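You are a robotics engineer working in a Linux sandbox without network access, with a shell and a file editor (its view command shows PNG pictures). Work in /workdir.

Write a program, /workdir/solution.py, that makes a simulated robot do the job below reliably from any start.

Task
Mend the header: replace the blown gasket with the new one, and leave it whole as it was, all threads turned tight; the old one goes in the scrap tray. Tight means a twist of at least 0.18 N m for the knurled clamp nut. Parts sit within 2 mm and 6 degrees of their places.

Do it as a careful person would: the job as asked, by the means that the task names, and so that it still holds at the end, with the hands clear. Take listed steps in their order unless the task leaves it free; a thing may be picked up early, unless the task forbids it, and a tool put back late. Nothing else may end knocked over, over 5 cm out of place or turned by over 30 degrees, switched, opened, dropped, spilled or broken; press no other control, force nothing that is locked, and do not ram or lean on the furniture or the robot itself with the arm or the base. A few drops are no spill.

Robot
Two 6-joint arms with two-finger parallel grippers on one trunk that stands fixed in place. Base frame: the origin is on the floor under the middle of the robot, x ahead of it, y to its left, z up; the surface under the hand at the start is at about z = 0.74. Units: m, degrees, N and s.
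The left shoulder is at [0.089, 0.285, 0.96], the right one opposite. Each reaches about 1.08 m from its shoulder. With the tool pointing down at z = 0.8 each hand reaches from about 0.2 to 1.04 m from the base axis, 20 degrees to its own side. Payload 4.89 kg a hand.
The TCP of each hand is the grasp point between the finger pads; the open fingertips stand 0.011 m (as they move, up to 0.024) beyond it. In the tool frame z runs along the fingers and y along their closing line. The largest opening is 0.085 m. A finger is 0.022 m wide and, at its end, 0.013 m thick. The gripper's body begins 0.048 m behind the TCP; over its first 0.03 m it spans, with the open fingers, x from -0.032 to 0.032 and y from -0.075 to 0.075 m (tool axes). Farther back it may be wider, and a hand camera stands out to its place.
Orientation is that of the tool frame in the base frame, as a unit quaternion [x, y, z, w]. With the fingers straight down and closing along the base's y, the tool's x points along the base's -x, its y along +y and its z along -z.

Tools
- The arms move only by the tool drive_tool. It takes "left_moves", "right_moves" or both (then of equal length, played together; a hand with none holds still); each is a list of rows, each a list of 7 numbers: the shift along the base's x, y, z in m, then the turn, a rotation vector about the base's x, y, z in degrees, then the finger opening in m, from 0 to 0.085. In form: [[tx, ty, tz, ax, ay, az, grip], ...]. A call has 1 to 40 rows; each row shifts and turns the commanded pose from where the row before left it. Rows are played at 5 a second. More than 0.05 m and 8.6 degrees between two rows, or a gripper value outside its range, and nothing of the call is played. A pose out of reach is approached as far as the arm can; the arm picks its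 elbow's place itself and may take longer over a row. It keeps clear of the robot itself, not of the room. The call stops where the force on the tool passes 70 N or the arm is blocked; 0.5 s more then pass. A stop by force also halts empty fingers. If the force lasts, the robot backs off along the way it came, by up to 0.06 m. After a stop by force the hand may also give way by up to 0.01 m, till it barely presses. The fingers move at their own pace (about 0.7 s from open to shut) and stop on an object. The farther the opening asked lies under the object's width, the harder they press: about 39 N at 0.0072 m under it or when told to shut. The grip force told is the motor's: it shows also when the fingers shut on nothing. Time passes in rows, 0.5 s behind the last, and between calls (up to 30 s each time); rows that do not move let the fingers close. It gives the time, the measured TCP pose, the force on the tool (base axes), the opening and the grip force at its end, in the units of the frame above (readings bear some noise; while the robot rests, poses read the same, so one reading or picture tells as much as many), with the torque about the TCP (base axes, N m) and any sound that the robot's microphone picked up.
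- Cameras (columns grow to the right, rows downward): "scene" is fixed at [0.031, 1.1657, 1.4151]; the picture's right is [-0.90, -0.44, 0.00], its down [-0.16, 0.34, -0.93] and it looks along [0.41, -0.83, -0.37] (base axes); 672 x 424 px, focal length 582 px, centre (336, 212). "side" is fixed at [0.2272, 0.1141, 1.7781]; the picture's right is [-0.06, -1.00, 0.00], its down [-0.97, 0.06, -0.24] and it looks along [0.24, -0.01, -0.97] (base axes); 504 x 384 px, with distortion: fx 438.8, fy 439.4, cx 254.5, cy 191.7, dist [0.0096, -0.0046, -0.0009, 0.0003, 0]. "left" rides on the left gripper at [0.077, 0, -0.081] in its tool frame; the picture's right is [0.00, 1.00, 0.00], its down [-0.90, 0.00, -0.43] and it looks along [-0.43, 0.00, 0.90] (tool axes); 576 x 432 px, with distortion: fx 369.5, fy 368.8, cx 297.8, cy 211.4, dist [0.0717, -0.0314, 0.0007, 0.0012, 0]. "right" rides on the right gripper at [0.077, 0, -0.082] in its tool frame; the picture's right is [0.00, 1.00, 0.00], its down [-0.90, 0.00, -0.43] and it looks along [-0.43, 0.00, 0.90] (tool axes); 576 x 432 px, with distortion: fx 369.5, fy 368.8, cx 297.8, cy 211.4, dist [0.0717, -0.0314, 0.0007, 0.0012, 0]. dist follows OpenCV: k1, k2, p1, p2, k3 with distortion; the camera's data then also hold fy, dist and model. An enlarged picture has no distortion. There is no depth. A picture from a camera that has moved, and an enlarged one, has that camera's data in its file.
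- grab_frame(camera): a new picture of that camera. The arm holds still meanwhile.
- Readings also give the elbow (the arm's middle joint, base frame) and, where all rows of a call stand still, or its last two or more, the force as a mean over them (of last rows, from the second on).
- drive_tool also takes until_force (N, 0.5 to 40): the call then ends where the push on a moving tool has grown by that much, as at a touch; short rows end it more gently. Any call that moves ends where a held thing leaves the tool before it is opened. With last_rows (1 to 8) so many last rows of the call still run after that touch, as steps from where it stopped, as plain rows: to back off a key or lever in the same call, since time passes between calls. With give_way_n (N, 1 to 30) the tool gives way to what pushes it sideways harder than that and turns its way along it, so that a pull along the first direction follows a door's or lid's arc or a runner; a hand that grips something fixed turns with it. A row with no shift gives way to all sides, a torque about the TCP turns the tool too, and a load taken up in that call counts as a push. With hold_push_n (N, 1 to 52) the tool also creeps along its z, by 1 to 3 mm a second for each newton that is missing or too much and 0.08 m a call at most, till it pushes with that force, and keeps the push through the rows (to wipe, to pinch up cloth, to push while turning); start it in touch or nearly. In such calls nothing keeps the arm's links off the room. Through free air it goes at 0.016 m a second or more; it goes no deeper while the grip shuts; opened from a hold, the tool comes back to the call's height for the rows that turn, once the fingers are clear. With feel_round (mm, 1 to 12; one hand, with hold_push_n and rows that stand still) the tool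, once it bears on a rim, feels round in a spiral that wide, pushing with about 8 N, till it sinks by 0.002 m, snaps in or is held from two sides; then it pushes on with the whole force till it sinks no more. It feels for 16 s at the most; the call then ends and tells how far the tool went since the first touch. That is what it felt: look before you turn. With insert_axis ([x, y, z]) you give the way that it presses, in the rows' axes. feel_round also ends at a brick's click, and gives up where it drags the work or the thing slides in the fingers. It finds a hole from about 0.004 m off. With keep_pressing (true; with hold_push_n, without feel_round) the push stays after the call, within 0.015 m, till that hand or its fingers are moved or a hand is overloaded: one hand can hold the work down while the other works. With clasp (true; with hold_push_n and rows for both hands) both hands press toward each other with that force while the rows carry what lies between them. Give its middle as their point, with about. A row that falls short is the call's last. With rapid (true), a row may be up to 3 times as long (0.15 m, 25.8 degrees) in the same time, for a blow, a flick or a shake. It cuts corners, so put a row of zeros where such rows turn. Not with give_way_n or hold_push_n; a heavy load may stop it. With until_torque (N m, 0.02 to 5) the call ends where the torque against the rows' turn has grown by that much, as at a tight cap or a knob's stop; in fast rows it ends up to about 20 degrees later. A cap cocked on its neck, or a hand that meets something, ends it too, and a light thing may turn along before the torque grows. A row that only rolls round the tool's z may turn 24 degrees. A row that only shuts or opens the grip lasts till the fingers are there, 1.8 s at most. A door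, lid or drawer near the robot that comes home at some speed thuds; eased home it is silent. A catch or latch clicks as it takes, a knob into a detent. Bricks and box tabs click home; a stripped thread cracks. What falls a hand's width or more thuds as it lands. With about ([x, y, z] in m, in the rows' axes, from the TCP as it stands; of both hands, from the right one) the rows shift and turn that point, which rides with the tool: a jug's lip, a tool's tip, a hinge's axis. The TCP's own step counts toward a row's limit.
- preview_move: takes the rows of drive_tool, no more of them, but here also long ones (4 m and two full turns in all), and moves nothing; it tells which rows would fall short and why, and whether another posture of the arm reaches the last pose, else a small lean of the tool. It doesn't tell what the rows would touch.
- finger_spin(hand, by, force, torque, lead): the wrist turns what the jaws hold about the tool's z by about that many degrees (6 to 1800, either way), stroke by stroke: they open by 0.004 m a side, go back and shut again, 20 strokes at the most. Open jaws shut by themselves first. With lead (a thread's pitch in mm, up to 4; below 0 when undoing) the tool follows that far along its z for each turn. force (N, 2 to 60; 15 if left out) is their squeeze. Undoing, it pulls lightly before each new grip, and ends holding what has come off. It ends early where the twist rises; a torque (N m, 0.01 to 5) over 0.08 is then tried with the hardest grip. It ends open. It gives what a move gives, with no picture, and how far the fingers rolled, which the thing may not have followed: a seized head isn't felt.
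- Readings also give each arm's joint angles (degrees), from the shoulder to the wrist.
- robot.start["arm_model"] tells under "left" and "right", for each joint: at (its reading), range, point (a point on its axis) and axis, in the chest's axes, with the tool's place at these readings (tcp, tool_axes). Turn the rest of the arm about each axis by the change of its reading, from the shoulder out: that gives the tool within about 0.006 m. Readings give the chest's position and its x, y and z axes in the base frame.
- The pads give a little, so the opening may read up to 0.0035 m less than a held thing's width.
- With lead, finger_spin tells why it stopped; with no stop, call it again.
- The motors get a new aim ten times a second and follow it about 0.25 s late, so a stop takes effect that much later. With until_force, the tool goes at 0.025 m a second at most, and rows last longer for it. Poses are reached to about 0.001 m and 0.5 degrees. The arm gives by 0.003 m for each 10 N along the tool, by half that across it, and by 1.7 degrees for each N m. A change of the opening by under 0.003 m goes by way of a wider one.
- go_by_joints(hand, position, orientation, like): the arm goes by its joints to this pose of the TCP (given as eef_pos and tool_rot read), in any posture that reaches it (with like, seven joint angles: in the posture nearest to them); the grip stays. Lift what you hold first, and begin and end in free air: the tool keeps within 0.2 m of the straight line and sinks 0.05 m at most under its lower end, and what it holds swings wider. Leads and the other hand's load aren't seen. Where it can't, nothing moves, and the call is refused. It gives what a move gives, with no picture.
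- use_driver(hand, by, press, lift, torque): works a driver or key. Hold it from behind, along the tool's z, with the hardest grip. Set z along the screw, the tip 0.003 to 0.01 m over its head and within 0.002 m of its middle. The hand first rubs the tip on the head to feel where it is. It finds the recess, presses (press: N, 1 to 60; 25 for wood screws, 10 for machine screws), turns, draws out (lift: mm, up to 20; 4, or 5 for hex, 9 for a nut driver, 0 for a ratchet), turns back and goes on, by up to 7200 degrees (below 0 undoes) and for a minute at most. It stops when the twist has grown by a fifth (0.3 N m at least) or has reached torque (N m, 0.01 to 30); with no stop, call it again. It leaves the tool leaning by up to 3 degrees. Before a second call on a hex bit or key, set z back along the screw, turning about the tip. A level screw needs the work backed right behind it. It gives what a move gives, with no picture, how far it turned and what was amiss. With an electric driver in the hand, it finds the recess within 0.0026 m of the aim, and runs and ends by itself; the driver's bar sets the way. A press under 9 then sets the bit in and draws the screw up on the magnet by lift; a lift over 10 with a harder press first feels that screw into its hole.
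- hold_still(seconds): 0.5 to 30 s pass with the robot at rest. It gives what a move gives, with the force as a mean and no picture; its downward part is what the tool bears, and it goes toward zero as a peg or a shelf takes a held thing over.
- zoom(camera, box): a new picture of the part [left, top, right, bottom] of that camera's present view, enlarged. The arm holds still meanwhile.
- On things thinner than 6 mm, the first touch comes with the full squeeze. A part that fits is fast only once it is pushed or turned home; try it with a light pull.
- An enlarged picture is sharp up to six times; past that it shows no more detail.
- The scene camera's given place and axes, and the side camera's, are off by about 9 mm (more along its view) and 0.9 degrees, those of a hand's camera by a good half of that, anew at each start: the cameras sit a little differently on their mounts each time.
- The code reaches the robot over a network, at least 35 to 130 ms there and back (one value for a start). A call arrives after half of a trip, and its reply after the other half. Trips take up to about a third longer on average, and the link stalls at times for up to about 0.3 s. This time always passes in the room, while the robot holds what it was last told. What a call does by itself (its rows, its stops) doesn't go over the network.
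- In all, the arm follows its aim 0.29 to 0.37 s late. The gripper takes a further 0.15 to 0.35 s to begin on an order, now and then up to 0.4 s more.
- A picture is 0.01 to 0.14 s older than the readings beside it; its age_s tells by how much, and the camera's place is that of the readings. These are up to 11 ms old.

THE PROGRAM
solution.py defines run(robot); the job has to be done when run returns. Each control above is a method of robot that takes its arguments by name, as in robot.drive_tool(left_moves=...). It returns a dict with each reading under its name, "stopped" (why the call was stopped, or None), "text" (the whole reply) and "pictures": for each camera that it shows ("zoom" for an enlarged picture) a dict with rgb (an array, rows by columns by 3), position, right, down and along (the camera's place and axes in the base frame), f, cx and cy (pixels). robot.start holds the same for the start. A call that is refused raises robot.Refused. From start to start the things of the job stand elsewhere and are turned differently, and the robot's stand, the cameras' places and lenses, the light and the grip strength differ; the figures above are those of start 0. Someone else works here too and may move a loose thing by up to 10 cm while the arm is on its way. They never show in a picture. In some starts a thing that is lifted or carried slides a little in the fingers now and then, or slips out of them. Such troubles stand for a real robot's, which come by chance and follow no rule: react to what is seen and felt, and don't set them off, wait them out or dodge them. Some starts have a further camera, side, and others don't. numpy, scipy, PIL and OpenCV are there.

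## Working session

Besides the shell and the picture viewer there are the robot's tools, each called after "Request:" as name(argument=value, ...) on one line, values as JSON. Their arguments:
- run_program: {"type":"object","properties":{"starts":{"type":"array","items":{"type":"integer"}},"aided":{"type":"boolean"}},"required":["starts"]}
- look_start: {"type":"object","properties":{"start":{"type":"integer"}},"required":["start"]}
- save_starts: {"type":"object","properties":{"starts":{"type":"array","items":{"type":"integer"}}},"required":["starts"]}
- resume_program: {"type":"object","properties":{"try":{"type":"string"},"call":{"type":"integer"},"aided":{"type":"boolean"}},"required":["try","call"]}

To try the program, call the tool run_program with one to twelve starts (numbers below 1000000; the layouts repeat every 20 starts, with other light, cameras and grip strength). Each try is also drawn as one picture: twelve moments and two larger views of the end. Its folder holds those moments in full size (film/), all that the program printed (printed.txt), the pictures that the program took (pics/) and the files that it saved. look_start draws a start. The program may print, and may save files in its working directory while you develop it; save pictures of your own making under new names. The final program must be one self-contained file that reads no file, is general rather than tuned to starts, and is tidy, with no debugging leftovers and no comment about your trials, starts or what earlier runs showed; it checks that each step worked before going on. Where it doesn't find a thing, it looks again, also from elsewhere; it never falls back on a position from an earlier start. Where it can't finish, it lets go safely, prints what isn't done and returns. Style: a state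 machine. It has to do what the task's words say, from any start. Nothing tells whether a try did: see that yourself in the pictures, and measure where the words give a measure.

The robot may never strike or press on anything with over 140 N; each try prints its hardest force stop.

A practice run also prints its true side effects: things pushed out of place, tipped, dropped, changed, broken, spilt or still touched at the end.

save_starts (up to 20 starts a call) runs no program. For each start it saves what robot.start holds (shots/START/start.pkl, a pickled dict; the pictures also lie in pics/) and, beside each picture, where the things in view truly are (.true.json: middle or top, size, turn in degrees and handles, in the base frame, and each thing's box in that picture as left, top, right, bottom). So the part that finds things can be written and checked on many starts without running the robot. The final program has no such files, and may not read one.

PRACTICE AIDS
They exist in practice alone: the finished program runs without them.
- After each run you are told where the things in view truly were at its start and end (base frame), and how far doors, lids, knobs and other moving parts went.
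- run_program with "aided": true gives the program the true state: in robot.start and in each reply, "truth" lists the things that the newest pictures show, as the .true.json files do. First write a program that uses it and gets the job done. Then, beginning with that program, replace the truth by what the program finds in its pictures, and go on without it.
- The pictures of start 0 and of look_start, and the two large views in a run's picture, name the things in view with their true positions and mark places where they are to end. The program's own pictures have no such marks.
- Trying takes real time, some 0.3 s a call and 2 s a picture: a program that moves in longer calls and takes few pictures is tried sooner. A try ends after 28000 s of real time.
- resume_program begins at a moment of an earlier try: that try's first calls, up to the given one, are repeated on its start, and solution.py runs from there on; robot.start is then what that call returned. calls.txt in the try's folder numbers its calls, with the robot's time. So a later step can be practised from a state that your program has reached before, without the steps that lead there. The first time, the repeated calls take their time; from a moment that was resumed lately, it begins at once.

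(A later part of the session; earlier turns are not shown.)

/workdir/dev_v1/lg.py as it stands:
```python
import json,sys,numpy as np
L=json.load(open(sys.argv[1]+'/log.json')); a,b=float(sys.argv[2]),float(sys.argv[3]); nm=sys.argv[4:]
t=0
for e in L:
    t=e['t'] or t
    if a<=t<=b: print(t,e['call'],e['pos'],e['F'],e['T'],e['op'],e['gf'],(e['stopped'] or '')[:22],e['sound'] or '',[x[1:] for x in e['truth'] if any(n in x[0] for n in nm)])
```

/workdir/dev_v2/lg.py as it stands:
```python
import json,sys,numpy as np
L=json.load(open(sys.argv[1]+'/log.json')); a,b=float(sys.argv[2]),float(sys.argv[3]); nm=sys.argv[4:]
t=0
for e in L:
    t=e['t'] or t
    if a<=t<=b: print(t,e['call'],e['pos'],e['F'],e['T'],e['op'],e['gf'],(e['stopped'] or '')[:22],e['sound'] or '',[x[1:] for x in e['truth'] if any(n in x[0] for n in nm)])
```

Request:
run_program(starts=[85,86,87,88,89,90,91,92,93,94,95,98], aided=true)

```text
start 85: the program ran to its end; ended at 1344 s after 811 calls; force stops 0; side effects: none; picture: runs/048_start85/film.png
truly, at the start (base frame, m): new gasket middle [0.6, -0.084, 0.759], turned -107.0 degrees; header casting middle [0.656, 0.075, 0.788], turned -90.0 degrees; clamp yoke middle [0.627, 0.075, 0.798], turned -90.0 degrees; knurled clamp nut middle [0.627, 0.11, 0.823], turned -90.0 degrees; knurled clamp nut middle [0.627, 0.04, 0.823], turned -90.0 degrees; blown gasket middle [0.627, 0.075, 0.771], turned -90.0 degrees; scrap tray top [0.464, -0.028, 0.744], turned -86.0 degrees; valve spring middle [0.463, -0.26, 0.759], turned -90.0 degrees; whistle lever middle [0.533, -0.309, 0.764], turned -90.0 degrees; steel ball middle [0.463, -0.31, 0.761], turned -90.0 degrees; valve plunger middle [0.463, -0.365, 0.763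], turned -90.0 degrees; gasket rest middle [0.6, -0.084, 0.749], turned -107.0 degrees; acorn nut middle [0.539, -0.413, 0.763], turned -90.0 degrees; pivot pin middle [0.46, -0.42, 0.761], turned -90.0 degrees; scrap tray middle [0.464, -0.028, 0.751], turned -86.0 degrees; spacer sleeve middle [0.533, -0.47, 0.771], turned -90.0 degrees
truly, at the end (base frame, m): new gasket middle [0.628, 0.076, 0.771], turned -90.0 degrees; header casting middle [0.656, 0.075, 0.788], turned -90.0 degrees; clamp yoke middle [0.628, 0.075, 0.798], turned -90.0 degrees; knurled clamp nut middle [0.627, 0.11, 0.823], turned 54.0 degrees; knurled clamp nut middle [0.627, 0.04, 0.823], turned -64.0 degrees; blown gasket middle [0.463, -0.025, 0.745], turned -86.0 degrees; scrap tray top [0.464, -0.028, 0.744], turned -86.0 degrees; scrap tray middle [0.464, -0.028, 0.751], turned -86.0 degrees; gasket rest middle [0.6, -0.084, 0.749], turned -107.0 degrees; wet header leaflet middle [0.822, 0.002, 0.873], turned -91.0 degrees; whistle bell middle [0.533, -0.535, 0.773], turned -90.0 degrees; valve bonnet middle [0.463, -0.485, 0.768], turned -90.0 degrees; spacer sleeve middle [0.533, -0.47, 0.771], turned -90.0 degrees; copper washer middle [0.463, -0.55, 0.759], turned -90.0 degrees; pivot pin middle [0.46, -0.42, 0.761], turned -90.0 degrees; valve plunger middle [0.463, -0.365, 0.763], turned -90.0 degrees
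The second nut has left the fingers; looking for it.
The second nut has left the fingers; looking for it.
The second nut has left the fingers; looking for it.
The header is mended.
t 1344 previews 254 {'find': 33, 'drop': 2, 'recover': 3, 'set_right': 6, 'drag': 0, 'back_off': 0}

start 86: the program ran to its end; ended at 463 s after 267 calls; force stops 0; side effects: wh blown was dropped, not set down; picture: runs/048_start86/film.png
truly, at the start (base frame, m): new gasket middle [0.562, -0.013, 0.759], turned -97.0 degrees; header casting middle [0.606, 0.175, 0.788], turned -90.0 degrees; clamp yoke middle [0.577, 0.175, 0.798], turned -90.0 degrees; knurled clamp nut middle [0.577, 0.21, 0.823], turned -90.0 degrees; knurled clamp nut middle [0.577, 0.14, 0.823], turned -90.0 degrees; blown gasket middle [0.577, 0.175, 0.771], turned -90.0 degrees; scrap tray top [0.458, 0.053, 0.744], turned -91.0 degrees; whistle lever middle [0.483, -0.209, 0.764], turned -90.0 degrees; valve spring middle [0.413, -0.16, 0.759], turned -90.0 degrees; gasket rest middle [0.562, -0.013, 0.749], turned -97.0 degrees; steel ball middle [0.413, -0.21, 0.761], turned -90.0 degrees; valve plunger middle [0.413, -0.265, 0.763], turned -90.0 degrees; acorn nut middle [0.489, -0.313, 0.763], turned -90.0 degrees; scrap tray middle [0.458, 0.053, 0.751], turned -91.0 degrees; pivot pin middle [0.41, -0.32, 0.761], turned -90.0 degrees; spacer sleeve middle [0.483, -0.37, 0.771], turned -90.0 degrees
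truly, at the end (base frame, m): new gasket middle [0.562, -0.013, 0.759], turned -97.0 degrees; header casting middle [0.479, 0.207, 0.756], turned -45.0 degrees; clamp yoke middle [0.596, -0.116, 0.757], turned -135.0 degrees; knurled clamp nut middle [0.428, 0.253, 0.748], turned 70.0 degrees; knurled clamp nut middle [0.468, -0.053, 0.748], turned 42.0 degrees; blown gasket middle [0.529, 0.136, 0.75], turned -101.0 degrees; scrap tray top [0.458, 0.053, 0.744], turned -91.0 degrees; scrap tray middle [0.458, 0.053, 0.751], turned -91.0 degrees; gasket rest middle [0.562, -0.013, 0.749], turned -97.0 degrees; wet header leaflet middle [0.778, 0.103, 0.873], turned -90.0 degrees; whistle bell middle [0.483, -0.435, 0.773], turned -90.0 degrees; valve spring middle [0.413, -0.16, 0.759], turned -90.0 degrees; copper washer middle [0.413, -0.45, 0.759], turned -90.0 degrees; valve bonnet middle [0.413, -0.385, 0.768], turned -90.0 degrees; spacer sleeve middle [0.483, -0.37, 0.771], turned -90.0 degrees; whistle lever middle [0.483, -0.209, 0.764], turned -90.0 degrees
The yoke has left the fingers; looking for it.
The old gasket has left the fingers; looking for it.
Stopped: the fingers get no hold of the old gasket. Not done: old gasket to the tray, new gasket to the header, casting to the header, yoke to the header, first nut to the header, second nut to the header.
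t 463 previews 77 {'find': 12, 'drop': 0, 'recover': 2, 'set_right': 0, 'drag': 0, 'back_off': 0}

start 87: the program ran to its end; ended at 1063 s after 578 calls; force stops 0; side effects: none; picture: runs/048_start87/film.png
truly, at the start (base frame, m): new gasket middle [0.536, -0.179, 0.759], turned -98.0 degrees; header casting middle [0.556, 0.025, 0.788], turned -90.0 degrees; clamp yoke middle [0.527, 0.025, 0.798], turned -90.0 degrees; knurled clamp nut middle [0.527, 0.06, 0.823], turned -90.0 degrees; knurled clamp nut middle [0.527, -0.01, 0.823], turned -90.0 degrees; blown gasket middle [0.527, 0.025, 0.771], turned -90.0 degrees; scrap tray top [0.393, -0.168, 0.744], turned -72.0 degrees; gasket rest middle [0.536, -0.179, 0.749], turned -98.0 degrees; whistle lever middle [0.433, -0.359, 0.764], turned -90.0 degrees; scrap tray middle [0.393, -0.168, 0.751], turned -72.0 degrees; valve spring middle [0.363, -0.31, 0.759], turned -90.0 degrees; steel ball middle [0.363, -0.36, 0.761], turned -90.0 degrees; wet header leaflet middle [0.731, -0.045, 0.873], turned -90.0 degrees; valve plunger middle [0.363, -0.415, 0.763], turned -90.0 degrees; acorn nut middle [0.439, -0.463, 0.763], turned -90.0 degrees; whistle leaflet middle [0.731, -0.485, 0.873], turned -90.0 degrees
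truly, at the end (base frame, m): new gasket middle [0.527, 0.024, 0.771], turned -90.0 degrees; header casting middle [0.556, 0.024, 0.788], turned -90.0 degrees; clamp yoke middle [0.527, 0.025, 0.798], turned -91.0 degrees; knurled clamp nut middle [0.527, 0.06, 0.823], turned 24.0 degrees; knurled clamp nut middle [0.527, -0.01, 0.823], turned 65.0 degrees; blown gasket middle [0.393, -0.169, 0.745], turned 108.0 degrees; scrap tray top [0.393, -0.168, 0.744], turned -72.0 degrees; wet header leaflet middle [0.731, -0.045, 0.873], turned -90.0 degrees; gasket rest middle [0.536, -0.179, 0.749], turned -98.0 degrees; scrap tray middle [0.393, -0.168, 0.751], turned -72.0 degrees; spacer sleeve middle [0.433, -0.52, 0.771], turned -90.0 degrees; whistle bell middle [0.433, -0.585, 0.773], turned -90.0 degrees; acorn nut middle [0.439, -0.463, 0.763], turned -90.0 degrees; valve bonnet middle [0.363, -0.535, 0.768], turned -90.0 degrees; valve plunger middle [0.363, -0.415, 0.763], turned -90.0 degrees; pivot pin middle [0.36, -0.47, 0.761], turned -90.0 degrees
The first nut has left the fingers; looking for it.
The second nut has left the fingers; looking for it.
The header is mended.
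t 1063 previews 152 {'find': 24, 'drop': 2, 'recover': 2, 'set_right': 2, 'drag': 0, 'back_off': 0}

start 88: the program ran to its end; ended at 992 s after 545 calls; force stops 0; side effects: none; picture: runs/048_start88/film.png
truly, at the start (base frame, m): new gasket middle [0.566, -0.106, 0.759], turned -99.0 degrees; header casting middle [0.556, 0.075, 0.788], turned -90.0 degrees; clamp yoke middle [0.527, 0.075, 0.798], turned -90.0 degrees; knurled clamp nut middle [0.527, 0.11, 0.823], turned -90.0 degrees; knurled clamp nut middle [0.527, 0.04, 0.823], turned -90.0 degrees; blown gasket middle [0.527, 0.075, 0.771], turned -90.0 degrees; scrap tray top [0.417, -0.077, 0.744], turned -81.0 degrees; wet header leaflet middle [0.731, 0.005, 0.873], turned -90.0 degrees; whistle leaflet middle [0.731, -0.435, 0.873], turned -90.0 degrees; whistle lever middle [0.433, -0.309, 0.764], turned -90.0 degrees; gasket rest middle [0.566, -0.106, 0.749], turned -99.0 degrees; acorn nut middle [0.439, -0.413, 0.763], turned -90.0 degrees; valve plunger middle [0.363, -0.365, 0.763], turned -90.0 degrees; spacer sleeve middle [0.433, -0.47, 0.771], turned -90.0 degrees
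truly, at the end (base frame, m): new gasket middle [0.526, 0.074, 0.771], turned -90.0 degrees; header casting middle [0.555, 0.076, 0.788], turned -90.0 degrees; clamp yoke middle [0.527, 0.074, 0.798], turned 90.0 degrees; knurled clamp nut middle [0.527, 0.11, 0.823], turned 16.0 degrees; knurled clamp nut middle [0.527, 0.04, 0.823], turned -75.0 degrees; blown gasket middle [0.416, -0.077, 0.745], turned -81.0 degrees; scrap tray top [0.415, -0.078, 0.744], turned -81.0 degrees; scrap tray middle [0.415, -0.078, 0.751], turned -81.0 degrees; wet header leaflet middle [0.731, 0.005, 0.873], turned -90.0 degrees; gasket rest middle [0.566, -0.106, 0.749], turned -99.0 degrees; whistle bell middle [0.433, -0.535, 0.773], turned -90.0 degrees; spacer sleeve middle [0.433, -0.47, 0.771], turned -90.0 degrees; valve bonnet middle [0.363, -0.485, 0.768], turned -90.0 degrees; acorn nut middle [0.439, -0.413, 0.763], turned -90.0 degrees; copper washer middle [0.363, -0.55, 0.759], turned -90.0 degrees; pivot pin middle [0.36, -0.42, 0.761], turned -90.0 degrees
The yoke has left the fingers; looking for it.
The header is mended.
t 992 previews 137 {'find': 24, 'drop': 1, 'recover': 1, 'set_right': 0, 'drag': 0, 'back_off': 0}

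start 89: the program ran to its end; ended at 838 s after 501 calls; force stops 0; side effects: none; picture: runs/048_start89/film.png
truly, at the start (base frame, m): new gasket middle [0.398, -0.135, 0.759], turned -84.0 degrees; header casting middle [0.456, 0.075, 0.788], turned -90.0 degrees; clamp yoke middle [0.427, 0.075, 0.798], turned -90.0 degrees; knurled clamp nut middle [0.427, 0.11, 0.823], turned -90.0 degrees; knurled clamp nut middle [0.427, 0.04, 0.823], turned -90.0 degrees; blown gasket middle [0.427, 0.075, 0.771], turned -90.0 degrees; scrap tray top [0.285, -0.011, 0.744], turned -85.0 degrees; wet header leaflet middle [0.631, 0.005, 0.873], turned -90.0 degrees; gasket rest middle [0.398, -0.135, 0.749], turned -84.0 degrees; whistle leaflet middle [0.631, -0.435, 0.873], turned -90.0 degrees; whistle lever middle [0.333, -0.309, 0.764], turned -90.0 degrees; valve spring middle [0.263, -0.26, 0.759], turned -90.0 degrees; acorn nut middle [0.339, -0.413, 0.763], turned -90.0 degrees; scrap tray middle [0.285, -0.011, 0.751], turned -85.0 degrees; valve plunger middle [0.263, -0.365, 0.763], turned -90.0 degrees; spacer sleeve middle [0.333, -0.47, 0.771], turned -90.0 degrees
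truly, at the end (base frame, m): new gasket middle [0.428, 0.075, 0.771], turned -90.0 degrees; header casting middle [0.456, 0.075, 0.788], turned -90.0 degrees; clamp yoke middle [0.427, 0.075, 0.798], turned -91.0 degrees; knurled clamp nut middle [0.427, 0.11, 0.823], turned 43.0 degrees; knurled clamp nut middle [0.427, 0.04, 0.823], turned -38.0 degrees; blown gasket middle [0.286, -0.011, 0.745], turned -85.0 degrees; scrap tray top [0.285, -0.011, 0.744], turned -85.0 degrees; scrap tray middle [0.285, -0.011, 0.751], turned -85.0 degrees; wet header leaflet middle [0.631, 0.005, 0.873], turned -90.0 degrees; gasket rest middle [0.398, -0.135, 0.749], turned -84.0 degrees; whistle leaflet middle [0.631, -0.435, 0.873], turned -90.0 degrees; whistle bell middle [0.333, -0.535, 0.773], turned -90.0 degrees; spacer sleeve middle [0.333, -0.47, 0.771], turned -90.0 degrees; acorn nut middle [0.339, -0.413, 0.763], turned -90.0 degrees; valve bonnet middle [0.263, -0.485, 0.768], turned -90.0 degrees; whistle parts board middle [0.299, -0.435, 0.753], turned -90.0 degrees
The second nut has left the fingers; looking for it.
The header is mended.
t 838 previews 151 {'find': 21, 'drop': 1, 'recover': 1, 'set_right': 0, 'drag': 0, 'back_off': 0}

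start 90: the program ran to its end; ended at 901 s after 538 calls; force stops 0; side effects: none; picture: runs/048_start90/film.png
truly, at the start (base frame, m): new gasket middle [0.51, 0.022, 0.759], turned -104.0 degrees; header casting middle [0.556, 0.175, 0.788], turned -90.0 degrees; clamp yoke middle [0.527, 0.175, 0.798], turned -90.0 degrees; knurled clamp nut middle [0.527, 0.21, 0.823], turned -90.0 degrees; knurled clamp nut middle [0.527, 0.14, 0.823], turned -90.0 degrees; blown gasket middle [0.527, 0.175, 0.771], turned -90.0 degrees; scrap tray top [0.376, 0.004, 0.744], turned -86.0 degrees; wet header leaflet middle [0.732, 0.103, 0.873], turned -91.0 degrees; gasket rest middle [0.51, 0.022, 0.749], turned -104.0 degrees; whistle lever middle [0.433, -0.209, 0.764], turned -90.0 degrees; whistle leaflet middle [0.731, -0.335, 0.873], turned -90.0 degrees; valve spring middle [0.363, -0.16, 0.759], turned -90.0 degrees; scrap tray middle [0.376, 0.004, 0.751], turned -86.0 degrees; steel ball middle [0.363, -0.21, 0.761], turned -90.0 degrees; acorn nut middle [0.439, -0.313, 0.763], turned -90.0 degrees; valve plunger middle [0.363, -0.265, 0.763], turned -90.0 degrees
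truly, at the end (base frame, m): new gasket middle [0.528, 0.176, 0.771], turned -90.0 degrees; header casting middle [0.556, 0.175, 0.788], turned -90.0 degrees; clamp yoke middle [0.527, 0.175, 0.798], turned -90.0 degrees; knurled clamp nut middle [0.527, 0.21, 0.823], turned 23.0 degrees; knurled clamp nut middle [0.527, 0.14, 0.823], turned 28.0 degrees; blown gasket middle [0.378, 0.006, 0.745], turned -86.0 degrees; scrap tray top [0.376, 0.004, 0.744], turned -86.0 degrees; gasket rest middle [0.51, 0.022, 0.749], turned -104.0 degrees; wet header leaflet middle [0.732, 0.103, 0.873], turned -91.0 degrees; scrap tray middle [0.376, 0.004, 0.751], turned -86.0 degrees; whistle bell middle [0.433, -0.435, 0.773], turned -90.0 degrees; spacer sleeve middle [0.433, -0.37, 0.771], turned -90.0 degrees; copper washer middle [0.363, -0.45, 0.759], turned -90.0 degrees; valve bonnet middle [0.363, -0.385, 0.768], turned -90.0 degrees; acorn nut middle [0.439, -0.313, 0.763], turned -90.0 degrees; whistle parts board middle [0.399, -0.335, 0.753], turned -90.0 degrees
The first nut has left the fingers; looking for it.
The header is mended.
t 901 previews 139 {'find': 24, 'drop': 1, 'recover': 1, 'set_right': 0, 'drag': 0, 'back_off': 0}

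start 91: the program ran to its end; ended at 1344 s after 720 calls; force stops 0; side effects: none; picture: runs/048_start91/film.png
truly, at the start (base frame, m): new gasket middle [0.449, -0.091, 0.759], turned -95.0 degrees; header casting middle [0.456, 0.075, 0.788], turned -90.0 degrees; clamp yoke middle [0.427, 0.075, 0.798], turned -90.0 degrees; knurled clamp nut middle [0.427, 0.11, 0.823], turned -90.0 degrees; knurled clamp nut middle [0.427, 0.04, 0.823], turned -90.0 degrees; blown gasket middle [0.427, 0.075, 0.771], turned -90.0 degrees; scrap tray top [0.29, -0.123, 0.744], turned -55.0 degrees; wet header leaflet middle [0.631, 0.005, 0.873], turned -90.0 degrees; gasket rest middle [0.449, -0.091, 0.749], turned -95.0 degrees; whistle leaflet middle [0.631, -0.435, 0.873], turned -90.0 degrees; whistle lever middle [0.333, -0.309, 0.764], turned -90.0 degrees; scrap tray middle [0.29, -0.123, 0.751], turned -55.0 degrees; valve spring middle [0.263, -0.26, 0.759], turned -90.0 degrees; steel ball middle [0.263, -0.31, 0.761], turned -90.0 degrees; acorn nut middle [0.339, -0.413, 0.763], turned -90.0 degrees; valve plunger middle [0.263, -0.365, 0.763], turned -90.0 degrees
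truly, at the end (base frame, m): new gasket middle [0.427, 0.076, 0.771], turned -90.0 degrees; header casting middle [0.456, 0.075, 0.788], turned -91.0 degrees; clamp yoke middle [0.427, 0.076, 0.798], turned 90.0 degrees; knurled clamp nut middle [0.427, 0.11, 0.823], turned 54.0 degrees; knurled clamp nut middle [0.427, 0.04, 0.823], turned -6.0 degrees; blown gasket middle [0.29, -0.124, 0.745], turned -55.0 degrees; scrap tray top [0.29, -0.123, 0.744], turned -55.0 degrees; gasket rest middle [0.449, -0.091, 0.749], turned -95.0 degrees; wet header leaflet middle [0.631, 0.005, 0.873], turned -90.0 degrees; scrap tray middle [0.29, -0.123, 0.751], turned -55.0 degrees; whistle leaflet middle [0.631, -0.435, 0.873], turned -90.0 degrees; whistle bell middle [0.333, -0.535, 0.773], turned -90.0 degrees; spacer sleeve middle [0.333, -0.47, 0.771], turned -90.0 degrees; acorn nut middle [0.339, -0.413, 0.763], turned -90.0 degrees; valve bonnet middle [0.263, -0.485, 0.768], turned -90.0 degrees; whistle parts board middle [0.299, -0.435, 0.753], turned -90.0 degrees
The first nut has left the fingers; looking for it.
The yoke has left the fingers; looking for it.
The header is mended.
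t 1344 previews 194 {'find': 29, 'drop': 2, 'recover': 2, 'set_right': 4, 'drag': 0, 'back_off': 0}

start 92: the program ran to its end; ended at 560 s after 325 calls; force stops 0; side effects: none; picture: runs/048_start92/film.png
truly, at the start (base frame, m): new gasket middle [0.9, -0.069, 0.759], turned -74.0 degrees; header casting middle [0.906, 0.125, 0.788], turned -90.0 degrees; clamp yoke middle [0.877, 0.125, 0.798], turned -90.0 degrees; knurled clamp nut middle [0.877, 0.16, 0.823], turned -90.0 degrees; knurled clamp nut middle [0.877, 0.09, 0.823], turned -90.0 degrees; blown gasket middle [0.877, 0.125, 0.771], turned -90.0 degrees; scrap tray top [0.735, 0.013, 0.744], turned -109.0 degrees; steel ball middle [0.713, -0.26, 0.761], turned -90.0 degrees; valve spring middle [0.713, -0.21, 0.759], turned -90.0 degrees; valve plunger middle [0.713, -0.315, 0.763], turned -90.0 degrees; whistle lever middle [0.783, -0.259, 0.764], turned -90.0 degrees; pivot pin middle [0.71, -0.37, 0.761], turned -90.0 degrees; valve bonnet middle [0.713, -0.435, 0.768], turned -90.0 degrees; acorn nut middle [0.789, -0.363, 0.763], turned -90.0 degrees; whistle parts board middle [0.749, -0.385, 0.753], turned -90.0 degrees; spacer sleeve middle [0.783, -0.42, 0.771], turned -90.0 degrees
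truly, at the end (base frame, m): new gasket middle [0.877, 0.125, 0.771], turned -90.0 degrees; header casting middle [0.906, 0.125, 0.788], turned -90.0 degrees; clamp yoke middle [0.857, -0.009, 0.759], turned -83.0 degrees; knurled clamp nut middle [0.726, 0.215, 0.748], turned 71.0 degrees; knurled clamp nut middle [0.868, 0.004, 0.748], turned 44.0 degrees; blown gasket middle [0.737, 0.014, 0.745], turned -109.0 degrees; scrap tray top [0.735, 0.013, 0.744], turned -109.0 degrees; scrap tray middle [0.735, 0.013, 0.751], turned -109.0 degrees; gasket rest middle [0.902, -0.069, 0.749], turned -76.0 degrees; wet header leaflet middle [1.081, 0.055, 0.873], turned -90.0 degrees; valve spring middle [0.713, -0.21, 0.759], turned -90.0 degrees; whistle lever middle [0.783, -0.259, 0.764], turned -90.0 degrees; steel ball middle [0.713, -0.26, 0.761], turned -90.0 degrees; valve plunger middle [0.713, -0.315, 0.763], turned -90.0 degrees; valve bonnet middle [0.713, -0.435, 0.768], turned -90.0 degrees; copper washer middle [0.713, -0.5, 0.759], turned -90.0 degrees
The yoke has left the fingers; looking for it.
Stopped: the hand cannot reach where it must for the yoke. Not done: yoke to the header, first nut to the header, second nut to the header.
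t 560 previews 71 {'find': 16, 'drop': 1, 'recover': 1, 'set_right': 0, 'drag': 0, 'back_off': 0}

start 93: the program ran to its end; ended at 978 s after 466 calls; force stops 0; side effects: none; picture: runs/048_start93/film.png
truly, at the start (base frame, m): new gasket middle [0.465, -0.073, 0.759], turned -74.0 degrees; header casting middle [0.456, 0.075, 0.788], turned -90.0 degrees; clamp yoke middle [0.427, 0.075, 0.798], turned -90.0 degrees; knurled clamp nut middle [0.427, 0.11, 0.823], turned -90.0 degrees; knurled clamp nut middle [0.427, 0.04, 0.823], turned -90.0 degrees; blown gasket middle [0.427, 0.075, 0.771], turned -90.0 degrees; scrap tray top [0.326, -0.123, 0.744], turned -86.0 degrees; wet header leaflet middle [0.633, 0.005, 0.873], turned -89.0 degrees; gasket rest middle [0.465, -0.073, 0.749], turned -74.0 degrees; scrap tray middle [0.326, -0.123, 0.751], turned -86.0 degrees; whistle leaflet middle [0.631, -0.435, 0.873], turned -90.0 degrees; whistle lever middle [0.333, -0.309, 0.764], turned -90.0 degrees; valve spring middle [0.263, -0.26, 0.759], turned -90.0 degrees; steel ball middle [0.263, -0.31, 0.761], turned -90.0 degrees
truly, at the end (base frame, m): new gasket middle [0.427, 0.075, 0.771], turned -90.0 degrees; header casting middle [0.456, 0.076, 0.788], turned -90.0 degrees; clamp yoke middle [0.427, 0.074, 0.798], turned -90.0 degrees; knurled clamp nut middle [0.427, 0.11, 0.823], turned 56.0 degrees; knurled clamp nut middle [0.427, 0.04, 0.823], turned 57.0 degrees; blown gasket middle [0.326, -0.121, 0.745], turned -86.0 degrees; scrap tray top [0.326, -0.123, 0.744], turned -86.0 degrees; gasket rest middle [0.465, -0.073, 0.749], turned -74.0 degrees; wet header leaflet middle [0.633, 0.005, 0.873],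 turned -89.0 degrees; scrap tray middle [0.326, -0.123, 0.751], turned -86.0 degrees; whistle leaflet middle [0.631, -0.435, 0.873], turned -90.0 degrees; whistle bell middle [0.333, -0.535, 0.773], turned -90.0 degrees; spacer sleeve middle [0.333, -0.47, 0.771], turned -90.0 degrees; acorn nut middle [0.339, -0.413, 0.763], turned -90.0 degrees; whistle parts board middle [0.299, -0.435, 0.753], turned -90.0 degrees; pivot pin middle [0.26, -0.42, 0.761], turned -90.0 degrees
The casting has left the fingers; looking for it.
The header is mended.
t 978 previews 106 {'find': 21, 'drop': 1, 'recover': 1, 'set_right': 0, 'drag': 0, 'back_off': 0}

start 94: the program ran to its end; ended at 1106 s after 370 calls; force stops 0; side effects: none; picture: runs/048_start94/film.png
truly, at the start (base frame, m): new gasket middle [0.505, -0.076, 0.759], turned -86.0 degrees; header casting middle [0.506, 0.125, 0.788], turned -90.0 degrees; clamp yoke middle [0.477, 0.125, 0.798], turned -90.0 degrees; knurled clamp nut middle [0.477, 0.16, 0.823], turned -90.0 degrees; knurled clamp nut middle [0.477, 0.09, 0.823], turned -90.0 degrees; blown gasket middle [0.477, 0.125, 0.771], turned -90.0 degrees; scrap tray top [0.348, 0.022, 0.744], turned -91.0 degrees; gasket rest middle [0.505, -0.076, 0.749], turned -86.0 degrees; wet header leaflet middle [0.67, 0.054, 0.873], turned -91.0 degrees; whistle lever middle [0.383, -0.259, 0.764], turned -90.0 degrees; whistle leaflet middle [0.681, -0.385, 0.873], turned -90.0 degrees; valve spring middle [0.313, -0.21, 0.759], turned -90.0 degrees; steel ball middle [0.313, -0.26, 0.761], turned -90.0 degrees; acorn nut middle [0.389, -0.363, 0.763], turned -90.0 degrees; valve plunger middle [0.313, -0.315, 0.763], turned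 -90.0 degrees; scrap tray middle [0.348, 0.022, 0.751], turned -91.0 degrees
truly, at the end (base frame, m): new gasket middle [0.506, -0.068, 0.759], turned -86.0 degrees; header casting middle [0.506, 0.125, 0.788], turned -90.0 degrees; clamp yoke middle [0.477, 0.125, 0.798], turned -90.0 degrees; knurled clamp nut middle [0.477, 0.16, 0.823], turned -90.0 degrees; knurled clamp nut middle [-0.133, 1.511, 0.013], turned -19.0 degrees; blown gasket middle [0.477, 0.125, 0.771], turned -90.0 degrees; scrap tray top [0.348, 0.022, 0.744], turned -91.0 degrees; scrap tray middle [0.348, 0.022, 0.751], turned -91.0 degrees; whistle bell middle [0.383, -0.485, 0.773], turned -90.0 degrees; spacer sleeve middle [0.383, -0.42, 0.771], turned -90.0 degrees; valve bonnet middle [0.313, -0.435, 0.768], turned -90.0 degrees; copper washer middle [0.313, -0.5, 0.759], turned -90.0 degrees; valve spring middle [0.313, -0.21, 0.759], turned -90.0 degrees; acorn nut middle [0.389, -0.363, 0.763], turned -90.0 degrees; whistle leaflet middle [0.681, -0.385, 0.873], turned -90.0 degrees; gasket rest middle [0.505, -0.076, 0.749], turned -86.0 degrees
The first nut has left the fingers; looking for it.
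Stopped: the first nut is nowhere to be seen. Not done: first nut to the bench, second nut to the bench, yoke to the bench, casting to the bench, old gasket to the tray, new gasket to the header, casting to the header, yoke to the header, first nut to the header, second nut to the header.
t 1106 previews 145 {'find': 10, 'drop': 1, 'recover': 1, 'set_right': 0, 'drag': 1, 'back_off': 0}

start 95: the program ran to its end; ended at 1314 s after 776 calls; force stops 0; side effects: none; picture: runs/048_start95/film.png
truly, at the start (base frame, m): new gasket middle [0.432, -0.13, 0.759], turned -113.0 degrees; header casting middle [0.456, 0.075, 0.788], turned -90.0 degrees; clamp yoke middle [0.427, 0.075, 0.798], turned -90.0 degrees; knurled clamp nut middle [0.427, 0.11, 0.823], turned -90.0 degrees; knurled clamp nut middle [0.427, 0.04, 0.823], turned -90.0 degrees; blown gasket middle [0.427, 0.075, 0.771], turned -90.0 degrees; scrap tray top [0.291, -0.052, 0.744], turned -107.0 degrees; wet header leaflet middle [0.631, 0.005, 0.873], turned -90.0 degrees; gasket rest middle [0.432, -0.13, 0.749], turned -113.0 degrees; whistle leaflet middle [0.631, -0.435, 0.873], turned -90.0 degrees
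truly, at the end (base frame, m): new gasket middle [0.427, 0.076, 0.771], turned -90.0 degrees; header casting middle [0.35, 0.115, 0.784], turned 117.0 degrees; clamp yoke middle [0.386, -0.214, 0.757], turned 133.0 degrees; knurled clamp nut middle [0.347, -0.144, 0.748], turned 47.0 degrees; knurled clamp nut middle [0.285, 0.146, 0.748], turned 71.0 degrees; blown gasket middle [0.293, -0.059, 0.745], turned -104.0 degrees; scrap tray top [0.291, -0.066, 0.744], turned -104.0 degrees; scrap tray middle [0.291, -0.066, 0.751], turned -104.0 degrees; gasket rest middle [0.432, -0.13, 0.749], turned -113.0 degrees; wet header leaflet middle [0.635, 0.006, 0.873], turned -89.0 degrees; whistle leaflet middle [0.631, -0.435, 0.873], turned -90.0 degrees; whistle bell middle [0.333, -0.535, 0.773], turned -90.0 degrees; spacer sleeve middle [0.333, -0.47, 0.771], turned -90.0 degrees; acorn nut middle [0.339, -0.413, 0.763], turned -90.0 degrees; valve bonnet middle [0.263, -0.485, 0.768], turned -90.0 degrees; whistle parts board middle [0.299, -0.435, 0.753], turned -90.0 degrees
The casting has left the fingers; looking for it.
The casting has left the fingers; looking for it.
Stopped: the casting cannot be set upright. Not done: casting to the header, yoke to the header, first nut to the header, second nut to the header.
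t 1314 previews 269 {'find': 36, 'drop': 2, 'recover': 2, 'set_right': 3, 'drag': 3, 'back_off': 0}

start 98: the program ran to its end; ended at 1012 s after 624 calls; force stops 0; side effects: none; picture: runs/048_start98/film.png
truly, at the start (base frame, m): new gasket middle [0.44, 0.024, 0.759], turned -101.0 degrees; header casting middle [0.456, 0.175, 0.788], turned -90.0 degrees; clamp yoke middle [0.427, 0.175, 0.798], turned -90.0 degrees; knurled clamp nut middle [0.427, 0.21, 0.823], turned -90.0 degrees; knurled clamp nut middle [0.427, 0.14, 0.823], turned -90.0 degrees; blown gasket middle [0.427, 0.175, 0.771], turned -90.0 degrees; scrap tray top [0.316, 0.001, 0.744], turned -83.0 degrees; wet header leaflet middle [0.625, 0.103, 0.873], turned -92.0 degrees; gasket rest middle [0.44, 0.024, 0.749], turned -101.0 degrees; whistle leaflet middle [0.631, -0.335, 0.873], turned -90.0 degrees; scrap tray middle [0.316, 0.001, 0.751], turned -83.0 degrees; whistle lever middle [0.333, -0.209, 0.764], turned -90.0 degrees
truly, at the end (base frame, m): new gasket middle [0.427, 0.174, 0.771], turned -90.0 degrees; header casting middle [0.456, 0.176, 0.788], turned -90.0 degrees; clamp yoke middle [0.427, 0.175, 0.798], turned -90.0 degrees; knurled clamp nut middle [0.427, 0.21, 0.823], turned -8.0 degrees; knurled clamp nut middle [0.427, 0.14, 0.823], turned -5.0 degrees; blown gasket middle [0.316, 0.0, 0.745], turned -84.0 degrees; scrap tray top [0.316, 0.001, 0.744], turned -83.0 degrees; gasket rest middle [0.44, 0.024, 0.749], turned -101.0 degrees; wet header leaflet middle [0.625, 0.103, 0.873], turned -92.0 degrees; scrap tray middle [0.316, 0.001, 0.751], turned -83.0 degrees; whistle bell middle [0.333, -0.435, 0.773], turned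 -90.0 degrees; whistle leaflet middle [0.631, -0.335, 0.873], turned -90.0 degrees; spacer sleeve middle [0.333, -0.37, 0.771], turned -90.0 degrees; copper washer middle [0.263, -0.45, 0.759], turned -90.0 degrees; valve bonnet middle [0.263, -0.385, 0.768], turned -90.0 degrees; acorn nut middle [0.339, -0.313, 0.763], turned -90.0 degrees
The first nut has left the fingers; looking for it.
The first nut has left the fingers; looking for it.
The first nut has left the fingers; looking for it.
The header is mended.
t 1012 previews 157 {'find': 26, 'drop': 2, 'recover': 3, 'set_right': 0, 'drag': 0, 'back_off': 0}
```

```bash
cd /workdir; grep -v "    fit\|preview" runs/048_start86/trace.txt | awk '$1>=375' | cut -c1-150 | head -60; cat dev/lg.py; for f in x1 x2 x3; do echo "--- $f"; head -40 dev/$f.py; done
```

```text
376 #218   pic p036_grasp_oldgasket
376 #218 FIND old gasket the tray at [576.8 175.1 769.8] yaw -89.6 tilt 0.2 err [ 0.8  1.1 -0.2] 0.4 tilt 0
376 #219   grip work cost 19 yaw -90 lean 0 [577. 175. 785.]
385 #222   pic p037_find_oldgasket
385 #222   search old gasket at [576.8 175.1 771.5] yaw -90.5 tilt 0.1 err [0.8 1.1 1.5] -0.5 tilt 0
385 #222 GRASP old gasket the tray at [576.8 175.1 771.5] yaw -90.5 tilt 0.1 err [0.8 1.1 1.5] -0.5 tilt 0
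385 #225   grip work cost 16 yaw -90 lean 0 [577. 175. 791.]
396 #229   pic p038_grasp_oldgasket
397 #230 LIFT old gasket the tray at [576.9 175.1 770.8] yaw -89.7 tilt 0.2 err [0.9 1.1 0.8] 0.3 tilt 0
403 #233   pic p039_lift_oldgasket
403 #233   hold True [-1.1  0.1 20.3] at [577.1 173.1 870.9] yaw -89.7 tilt 1.3 err [ 0.1  0.1 -0.1] 0.3 tilt 0
403 #233 SCRAP old gasket the tray at [577.1 173.1 870.9] yaw -89.7 tilt 1.3 err [ 0.1  0.1 -0.1] 0.3 tilt 0
405 #235   stop [0.5289, 0.1266, 0.8911] [-0.6, 0.6, -0.1] [0.0, 0.03, 0.03] the held thing left the tool; the commanded pose is now the 
405 #235 RECOVER old gasket the tray at [577.1 173.1 870.9] yaw -89.7 tilt 1.3 err [ 48.1  37.1 121.9] 11.3 tilt 25
409 #239   pic p040_recover_oldgasket
424 #242   pic p041_recover_oldgasket
424 #242   askew 0.7
424 #242   search old gasket at [529.7 135.8 749.1] yaw -100.7 tilt 24.2 err [ 0.3 -0.2  0. ] 0.3 tilt 25
429 #244   pic p042_recover_oldgasket
431 #246   pic p043_recover_oldgasket
433 #248   pic p044_recover_oldgasket
433 #248   search first nut at [468.4 -53.2 739.9] yaw -134.8 tilt 0.2 err [ 0.4 -0.2 -0.1] 0.2 tilt 0
433 #248   search second nut at [428.  253.9 738.7] yaw -104.7 tilt 0.3 err [ 0.1  0.9 -1.3] 0.3 tilt 0
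433 #248   search yoke at [ 597.3 -116.5  739.7] yaw -134.1 tilt 0.9 err [ 1.  -0.5 -0.3] 0.9 tilt 0
433 #248   search casting at [458.8 186.7 739.9] yaw -44.5 tilt 1.8 err [ 0.2 -0.1  1. ] 0.5 tilt 0
433 #248   search new gasket at [562.7 -12.6 758.5] yaw -96.8 tilt 0.8 err [0.7 0.4 0.5] 0.2 tilt 0
433 #248   search scrap tray at [460.1  54.  740.2] yaw -91.3 tilt 0.2 err [2.1 1.  0.2] -0.3 tilt None
433 #248 FIND old gasket the tray at [529.7 135.8 749.1] yaw -100.7 tilt 24.2 err [ 0.3 -0.2  0. ] 0.3 tilt 25
433 #256   grip look cost 1002 yaw 0 lean 0 [529. 136. 850.]
460 #258   pic p045_find_oldgasket
460 #258   search old gasket at [529.7 135.7 748.9] yaw -101.0 tilt 24.2 err [ 0.3 -0.3 -0.2] -0.0 tilt 25
460 #258 GRASP old gasket the tray at [529.7 135.7 748.9] yaw -101.0 tilt 24.2 err [ 0.3 -0.3 -0.2] -0.0 tilt 25
460 #266   grip look cost 1002 yaw 0 lean 0 [529. 136. 850.]
import json,sys
from lib import *
L=json.load(open(f'../runs/{sys.argv[1]}/log.json'))
for l in L:
    if float(sys.argv[2])<=l['t']<=float(sys.argv[3]):
        P=Pose(l['pos'],Rot.from_quat(l['quat'])); print(l['n'],l['t'],l['state'],np.round(P.p*1e3,1),'yaw %.0f lean %.0f'%((upright(P).yaw)%360-180,lean_of(P)),l['F'],'op %.1f gf %.0f'%(l['op']*1e3,l['gf']),(l['stopped'] or '').split('): ')[-1][:40],l['sound'] or '',*[t[1:] for t in l['truth'] if len(sys.argv)>4 and sys.argv[4] in t[0]])
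--- x1
def EXPERIMENT(job,R):
    part,arm=job.part,job.arm
    def T():
        t=R.truth['clamp yoke'][0]; return '%s t%s'%(np.round(np.array(t['centre'])*1e3).astype(int),t['tilt'])
    def locate():
        for _ in range(2):
            job.travel(job.best_grip().hand); job.search(part,job.look())
    for hz,up,pl,lam in [(9,3,-10,60),(9,1.5,-10,60),(9,0,-10,60),(8,3,-13,60),(7,3,-18,60),(11,3,-7,60),(9,3,-10,60)]:
        job.tries=0; job.bad_grips=[]; arm.grip=part.kind.wide
        locate()
        for _ in range(5):
            if 70<part.pose.tilt<100 and part.pose.p[2]<0.751: break
            if part.pose.tilt>30:
                st=job.grasp
                while st!=job.find: st=st()
            else:
                away=part.pose.R.apply([0,1,0]); away*=np.sign(away@(np.array([0.31,0.075,0])-part.pose.p*[1,1,0]))
                h=job.best_hand([Grip(0,Pose(part.pose.p+UP*0.05-away*0.032,hand_rotation(part.pose.yaw+a))) for a in (90,270)],0).hand
                arm.open(0); job.travel(h); arm.go(h,0.02); arm.go(Pose(h.p+away*0.024,h.R),0.002); job.rise(); arm.grip=part.kind.wide
            locate()
        ch=[]
        for same in part.alike(part.pose):
            for x in (35,-35):
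                ax=same.R.apply([1,0,0])
                for yaw in np.degrees(np.arctan2(ax[0],-ax[1]))+np.array([0,180]):
                    h=job.grip_at(same.apply(np.array([x,0,hz])*MM)+UP*up*MM,yaw,pl)
                    if (Pose(R=hand_rotation(0,60))*h.inv()*same).tilt<30: ch.append(Grip(0,h))
        h=job.best_hand(ch).hand; print('start',T(),end=' '); job.travel(h); job.come_down(h,0.04); arm.settle(h.p)
        job.take_hold('turn'); job.slide_to(0.89); arm.drive(arm.still()); job.see_hold()
        trial=Pose(R=hand_rotation(0,lam))
        pts=np.vstack([(trial*job.held).apply(part.shape.points),trial.apply(finger_points(arm.read('opening')))])
        trial.p=job.header.p-[*pts[:,:2].mean(0),pts[:,2].min()]
        hand=job.make_room(part,trial*job.held,[trial,Pose(trial.p+[0.04,0,0.01],trial.R)],range(0,360,15),False)*trial
        job.travel(upright(hand)); job.travel(hand); arm.go(hand.raised(0.05),0.02)
        if not arm.feel(hand.p[2]+0.006,5,0.004): arm.feel(hand.p[2]-0.005,4,0.0015)
        a=T(); z=arm.pose.p[2]-hand.p[2]; held=job.held
        part.pose,job.held=arm.pose*job.held,None; arm.open(part.kind.wide); b=T()
        back=unit(arm.aim.R.apply([0,0,-1])*[1,1,0]); c=''
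        for d in (0.004,0.004,0.007,0.015):
            c+=' '+str(arm.move(Pose(arm.aim.p+back*d+UP*d*0.06,arm.aim.R),0.002) or '')+T().split()[-1]
--- x2
def EXPERIMENT(job,R):
    part,arm=job.part,job.arm
    def T():
        t=R.truth['clamp yoke'][0]; return '%s y%s t%s'%(np.round(np.array(t['centre'])*1e3).astype(int),t['yaw'],t['tilt'])
    for lean in (59,66):
      for x in (0.43,0.40,0.37,0.34):
        print(lean,x,[int(arm.gets_to(Pose([x-0.014,y,0.91],hand_rotation(180,lean)),0.84)) for y in (-0.01,0.04,0.09,0.14,0.175,0.21)])
    job.tries=0
    st=job.find
    while st!=job.set_right: st=st()
    print('held',T())
    for _ in range(1):
        st=job.put_on(); print('after put_on',st.__name__,T())
    job.find(); print(T(),part.on_studs(),part.gap())
--- x3
def EXPERIMENT(job,R):
    part,arm=job.part,job.arm
    def T():
        t=R.truth[_NAMES[part.name]][0]; return '%s y%s t%s'%(np.round(np.array(t['centre'])*1e3).astype(int),t['yaw'],t['tilt'])
    def until(st,stop):
        names=[]
        while not stop(st):
            try: st=st()
            except Slipped: st=job.recover
        return st
    if part.kind is CASTING:
        until(job.find,lambda st: st==job.end_step); job.end_step(); job.begin_step(); part=job.part
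    if part.kind is YOKE:
        for k in range(4):
            job.tries=0; job.bad_grips=[]; job.goal='the bench'
            until(job.find,lambda st: st==job.end_step)
            st=job.grasp(); job.slide_to(0.88)
            lying=Pose(job.header.p,turn('z',[0,60,120,30][k]))
            hand=job.hand_for(Pose([0.32,0.075,0.74],lying.R)); job.travel(hand)
            ax=(hand*job.held).R.apply([1,0,0]); ax*=np.sign(np.cross(ax,UP)[0]+0.01)
            hand=hand.raised(0.004).turned(Rot.from_rotvec(ax*30,degrees=True),np.array([0.32,0.075,0.745]))
            job.travel(hand); job.come_down(hand,0.04); part.pose,job.held=arm.pose*job.held,None; arm.open(0.06); job.rise(); t0=R.t
            print('pushed',T(),end=' '); job.goal='the header'; job.tries=0
            until(job.find,lambda st: st==job.end_step)
            print('->',T(),'tries',job.tries,'%.0f s'%(R.t-t0),flush=True)
        return None
    until(job.find,lambda st: st==job.scrap); job.goal='the bench'; job.lay_down()
    for wide,push,tight,lean,x in [(.049,-2,.043,0,0),(.049,-2,.0425,0,0),(.049,-2,.042,0,0),(.049,-2,.0415,0,0),(.049,-2,.041,0,0),(.049,-8,.0425,0,0),(.049,-8,.0415,0,0),(.049,0,.042,0,0),(.049,-4,.042,20,0),(.049,-4,.0435,0,0)]:
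        job.bad_grips=[]; arm.grip=wide; job.travel(job.best_grip().hand); job.search(part,job.look())
        h=job.best_hand([Grip(0,job.grip_at(part.pose.apply([x,0,0]),part.pose.yaw+a,lean).raised(0.003)) for a in (0,180)]).hand
        job.travel(h); job.come_down(h.raised(0.002),0.04); arm.settle(h.p,level=True); arm.feel(h.p[2]-0.008,3,0.001); z=arm.pose.p[2]; f=arm.read('wrist_force')[2]
        if push>0: arm.drive(arm.still()*3+arm.still(tight)*6,hold_push_n=push); arm.aim=arm.pose
        else:
            if push<0: arm.go(arm.aim.raised(push*GIVE))
            arm.shut(tight)
        a='z %.1f F %s -> %.1f F %s op %.1f gf %.0f'%(z*1e3,f,arm.pose.p[2]*1e3,arm.read('wrist_force')[2],arm.read('opening')*1e3,arm.read('grasp_force'))+' '+T()
        z=arm.aim; arm.move(z.raised(0.02),0.004,rest=2); print(wide,push,tight,lean,x,a,'| op %.1f gf %.0f'%(arm.read('opening')*1e3,arm.read('grasp_force')),T(),flush=True)
        if R.truth['blown gasket'][0]['centre'][2]>0.745: arm.feel(z.p[2]+0.002,4,0.002)
        arm.open(part.kind.wide); job.rise()
```

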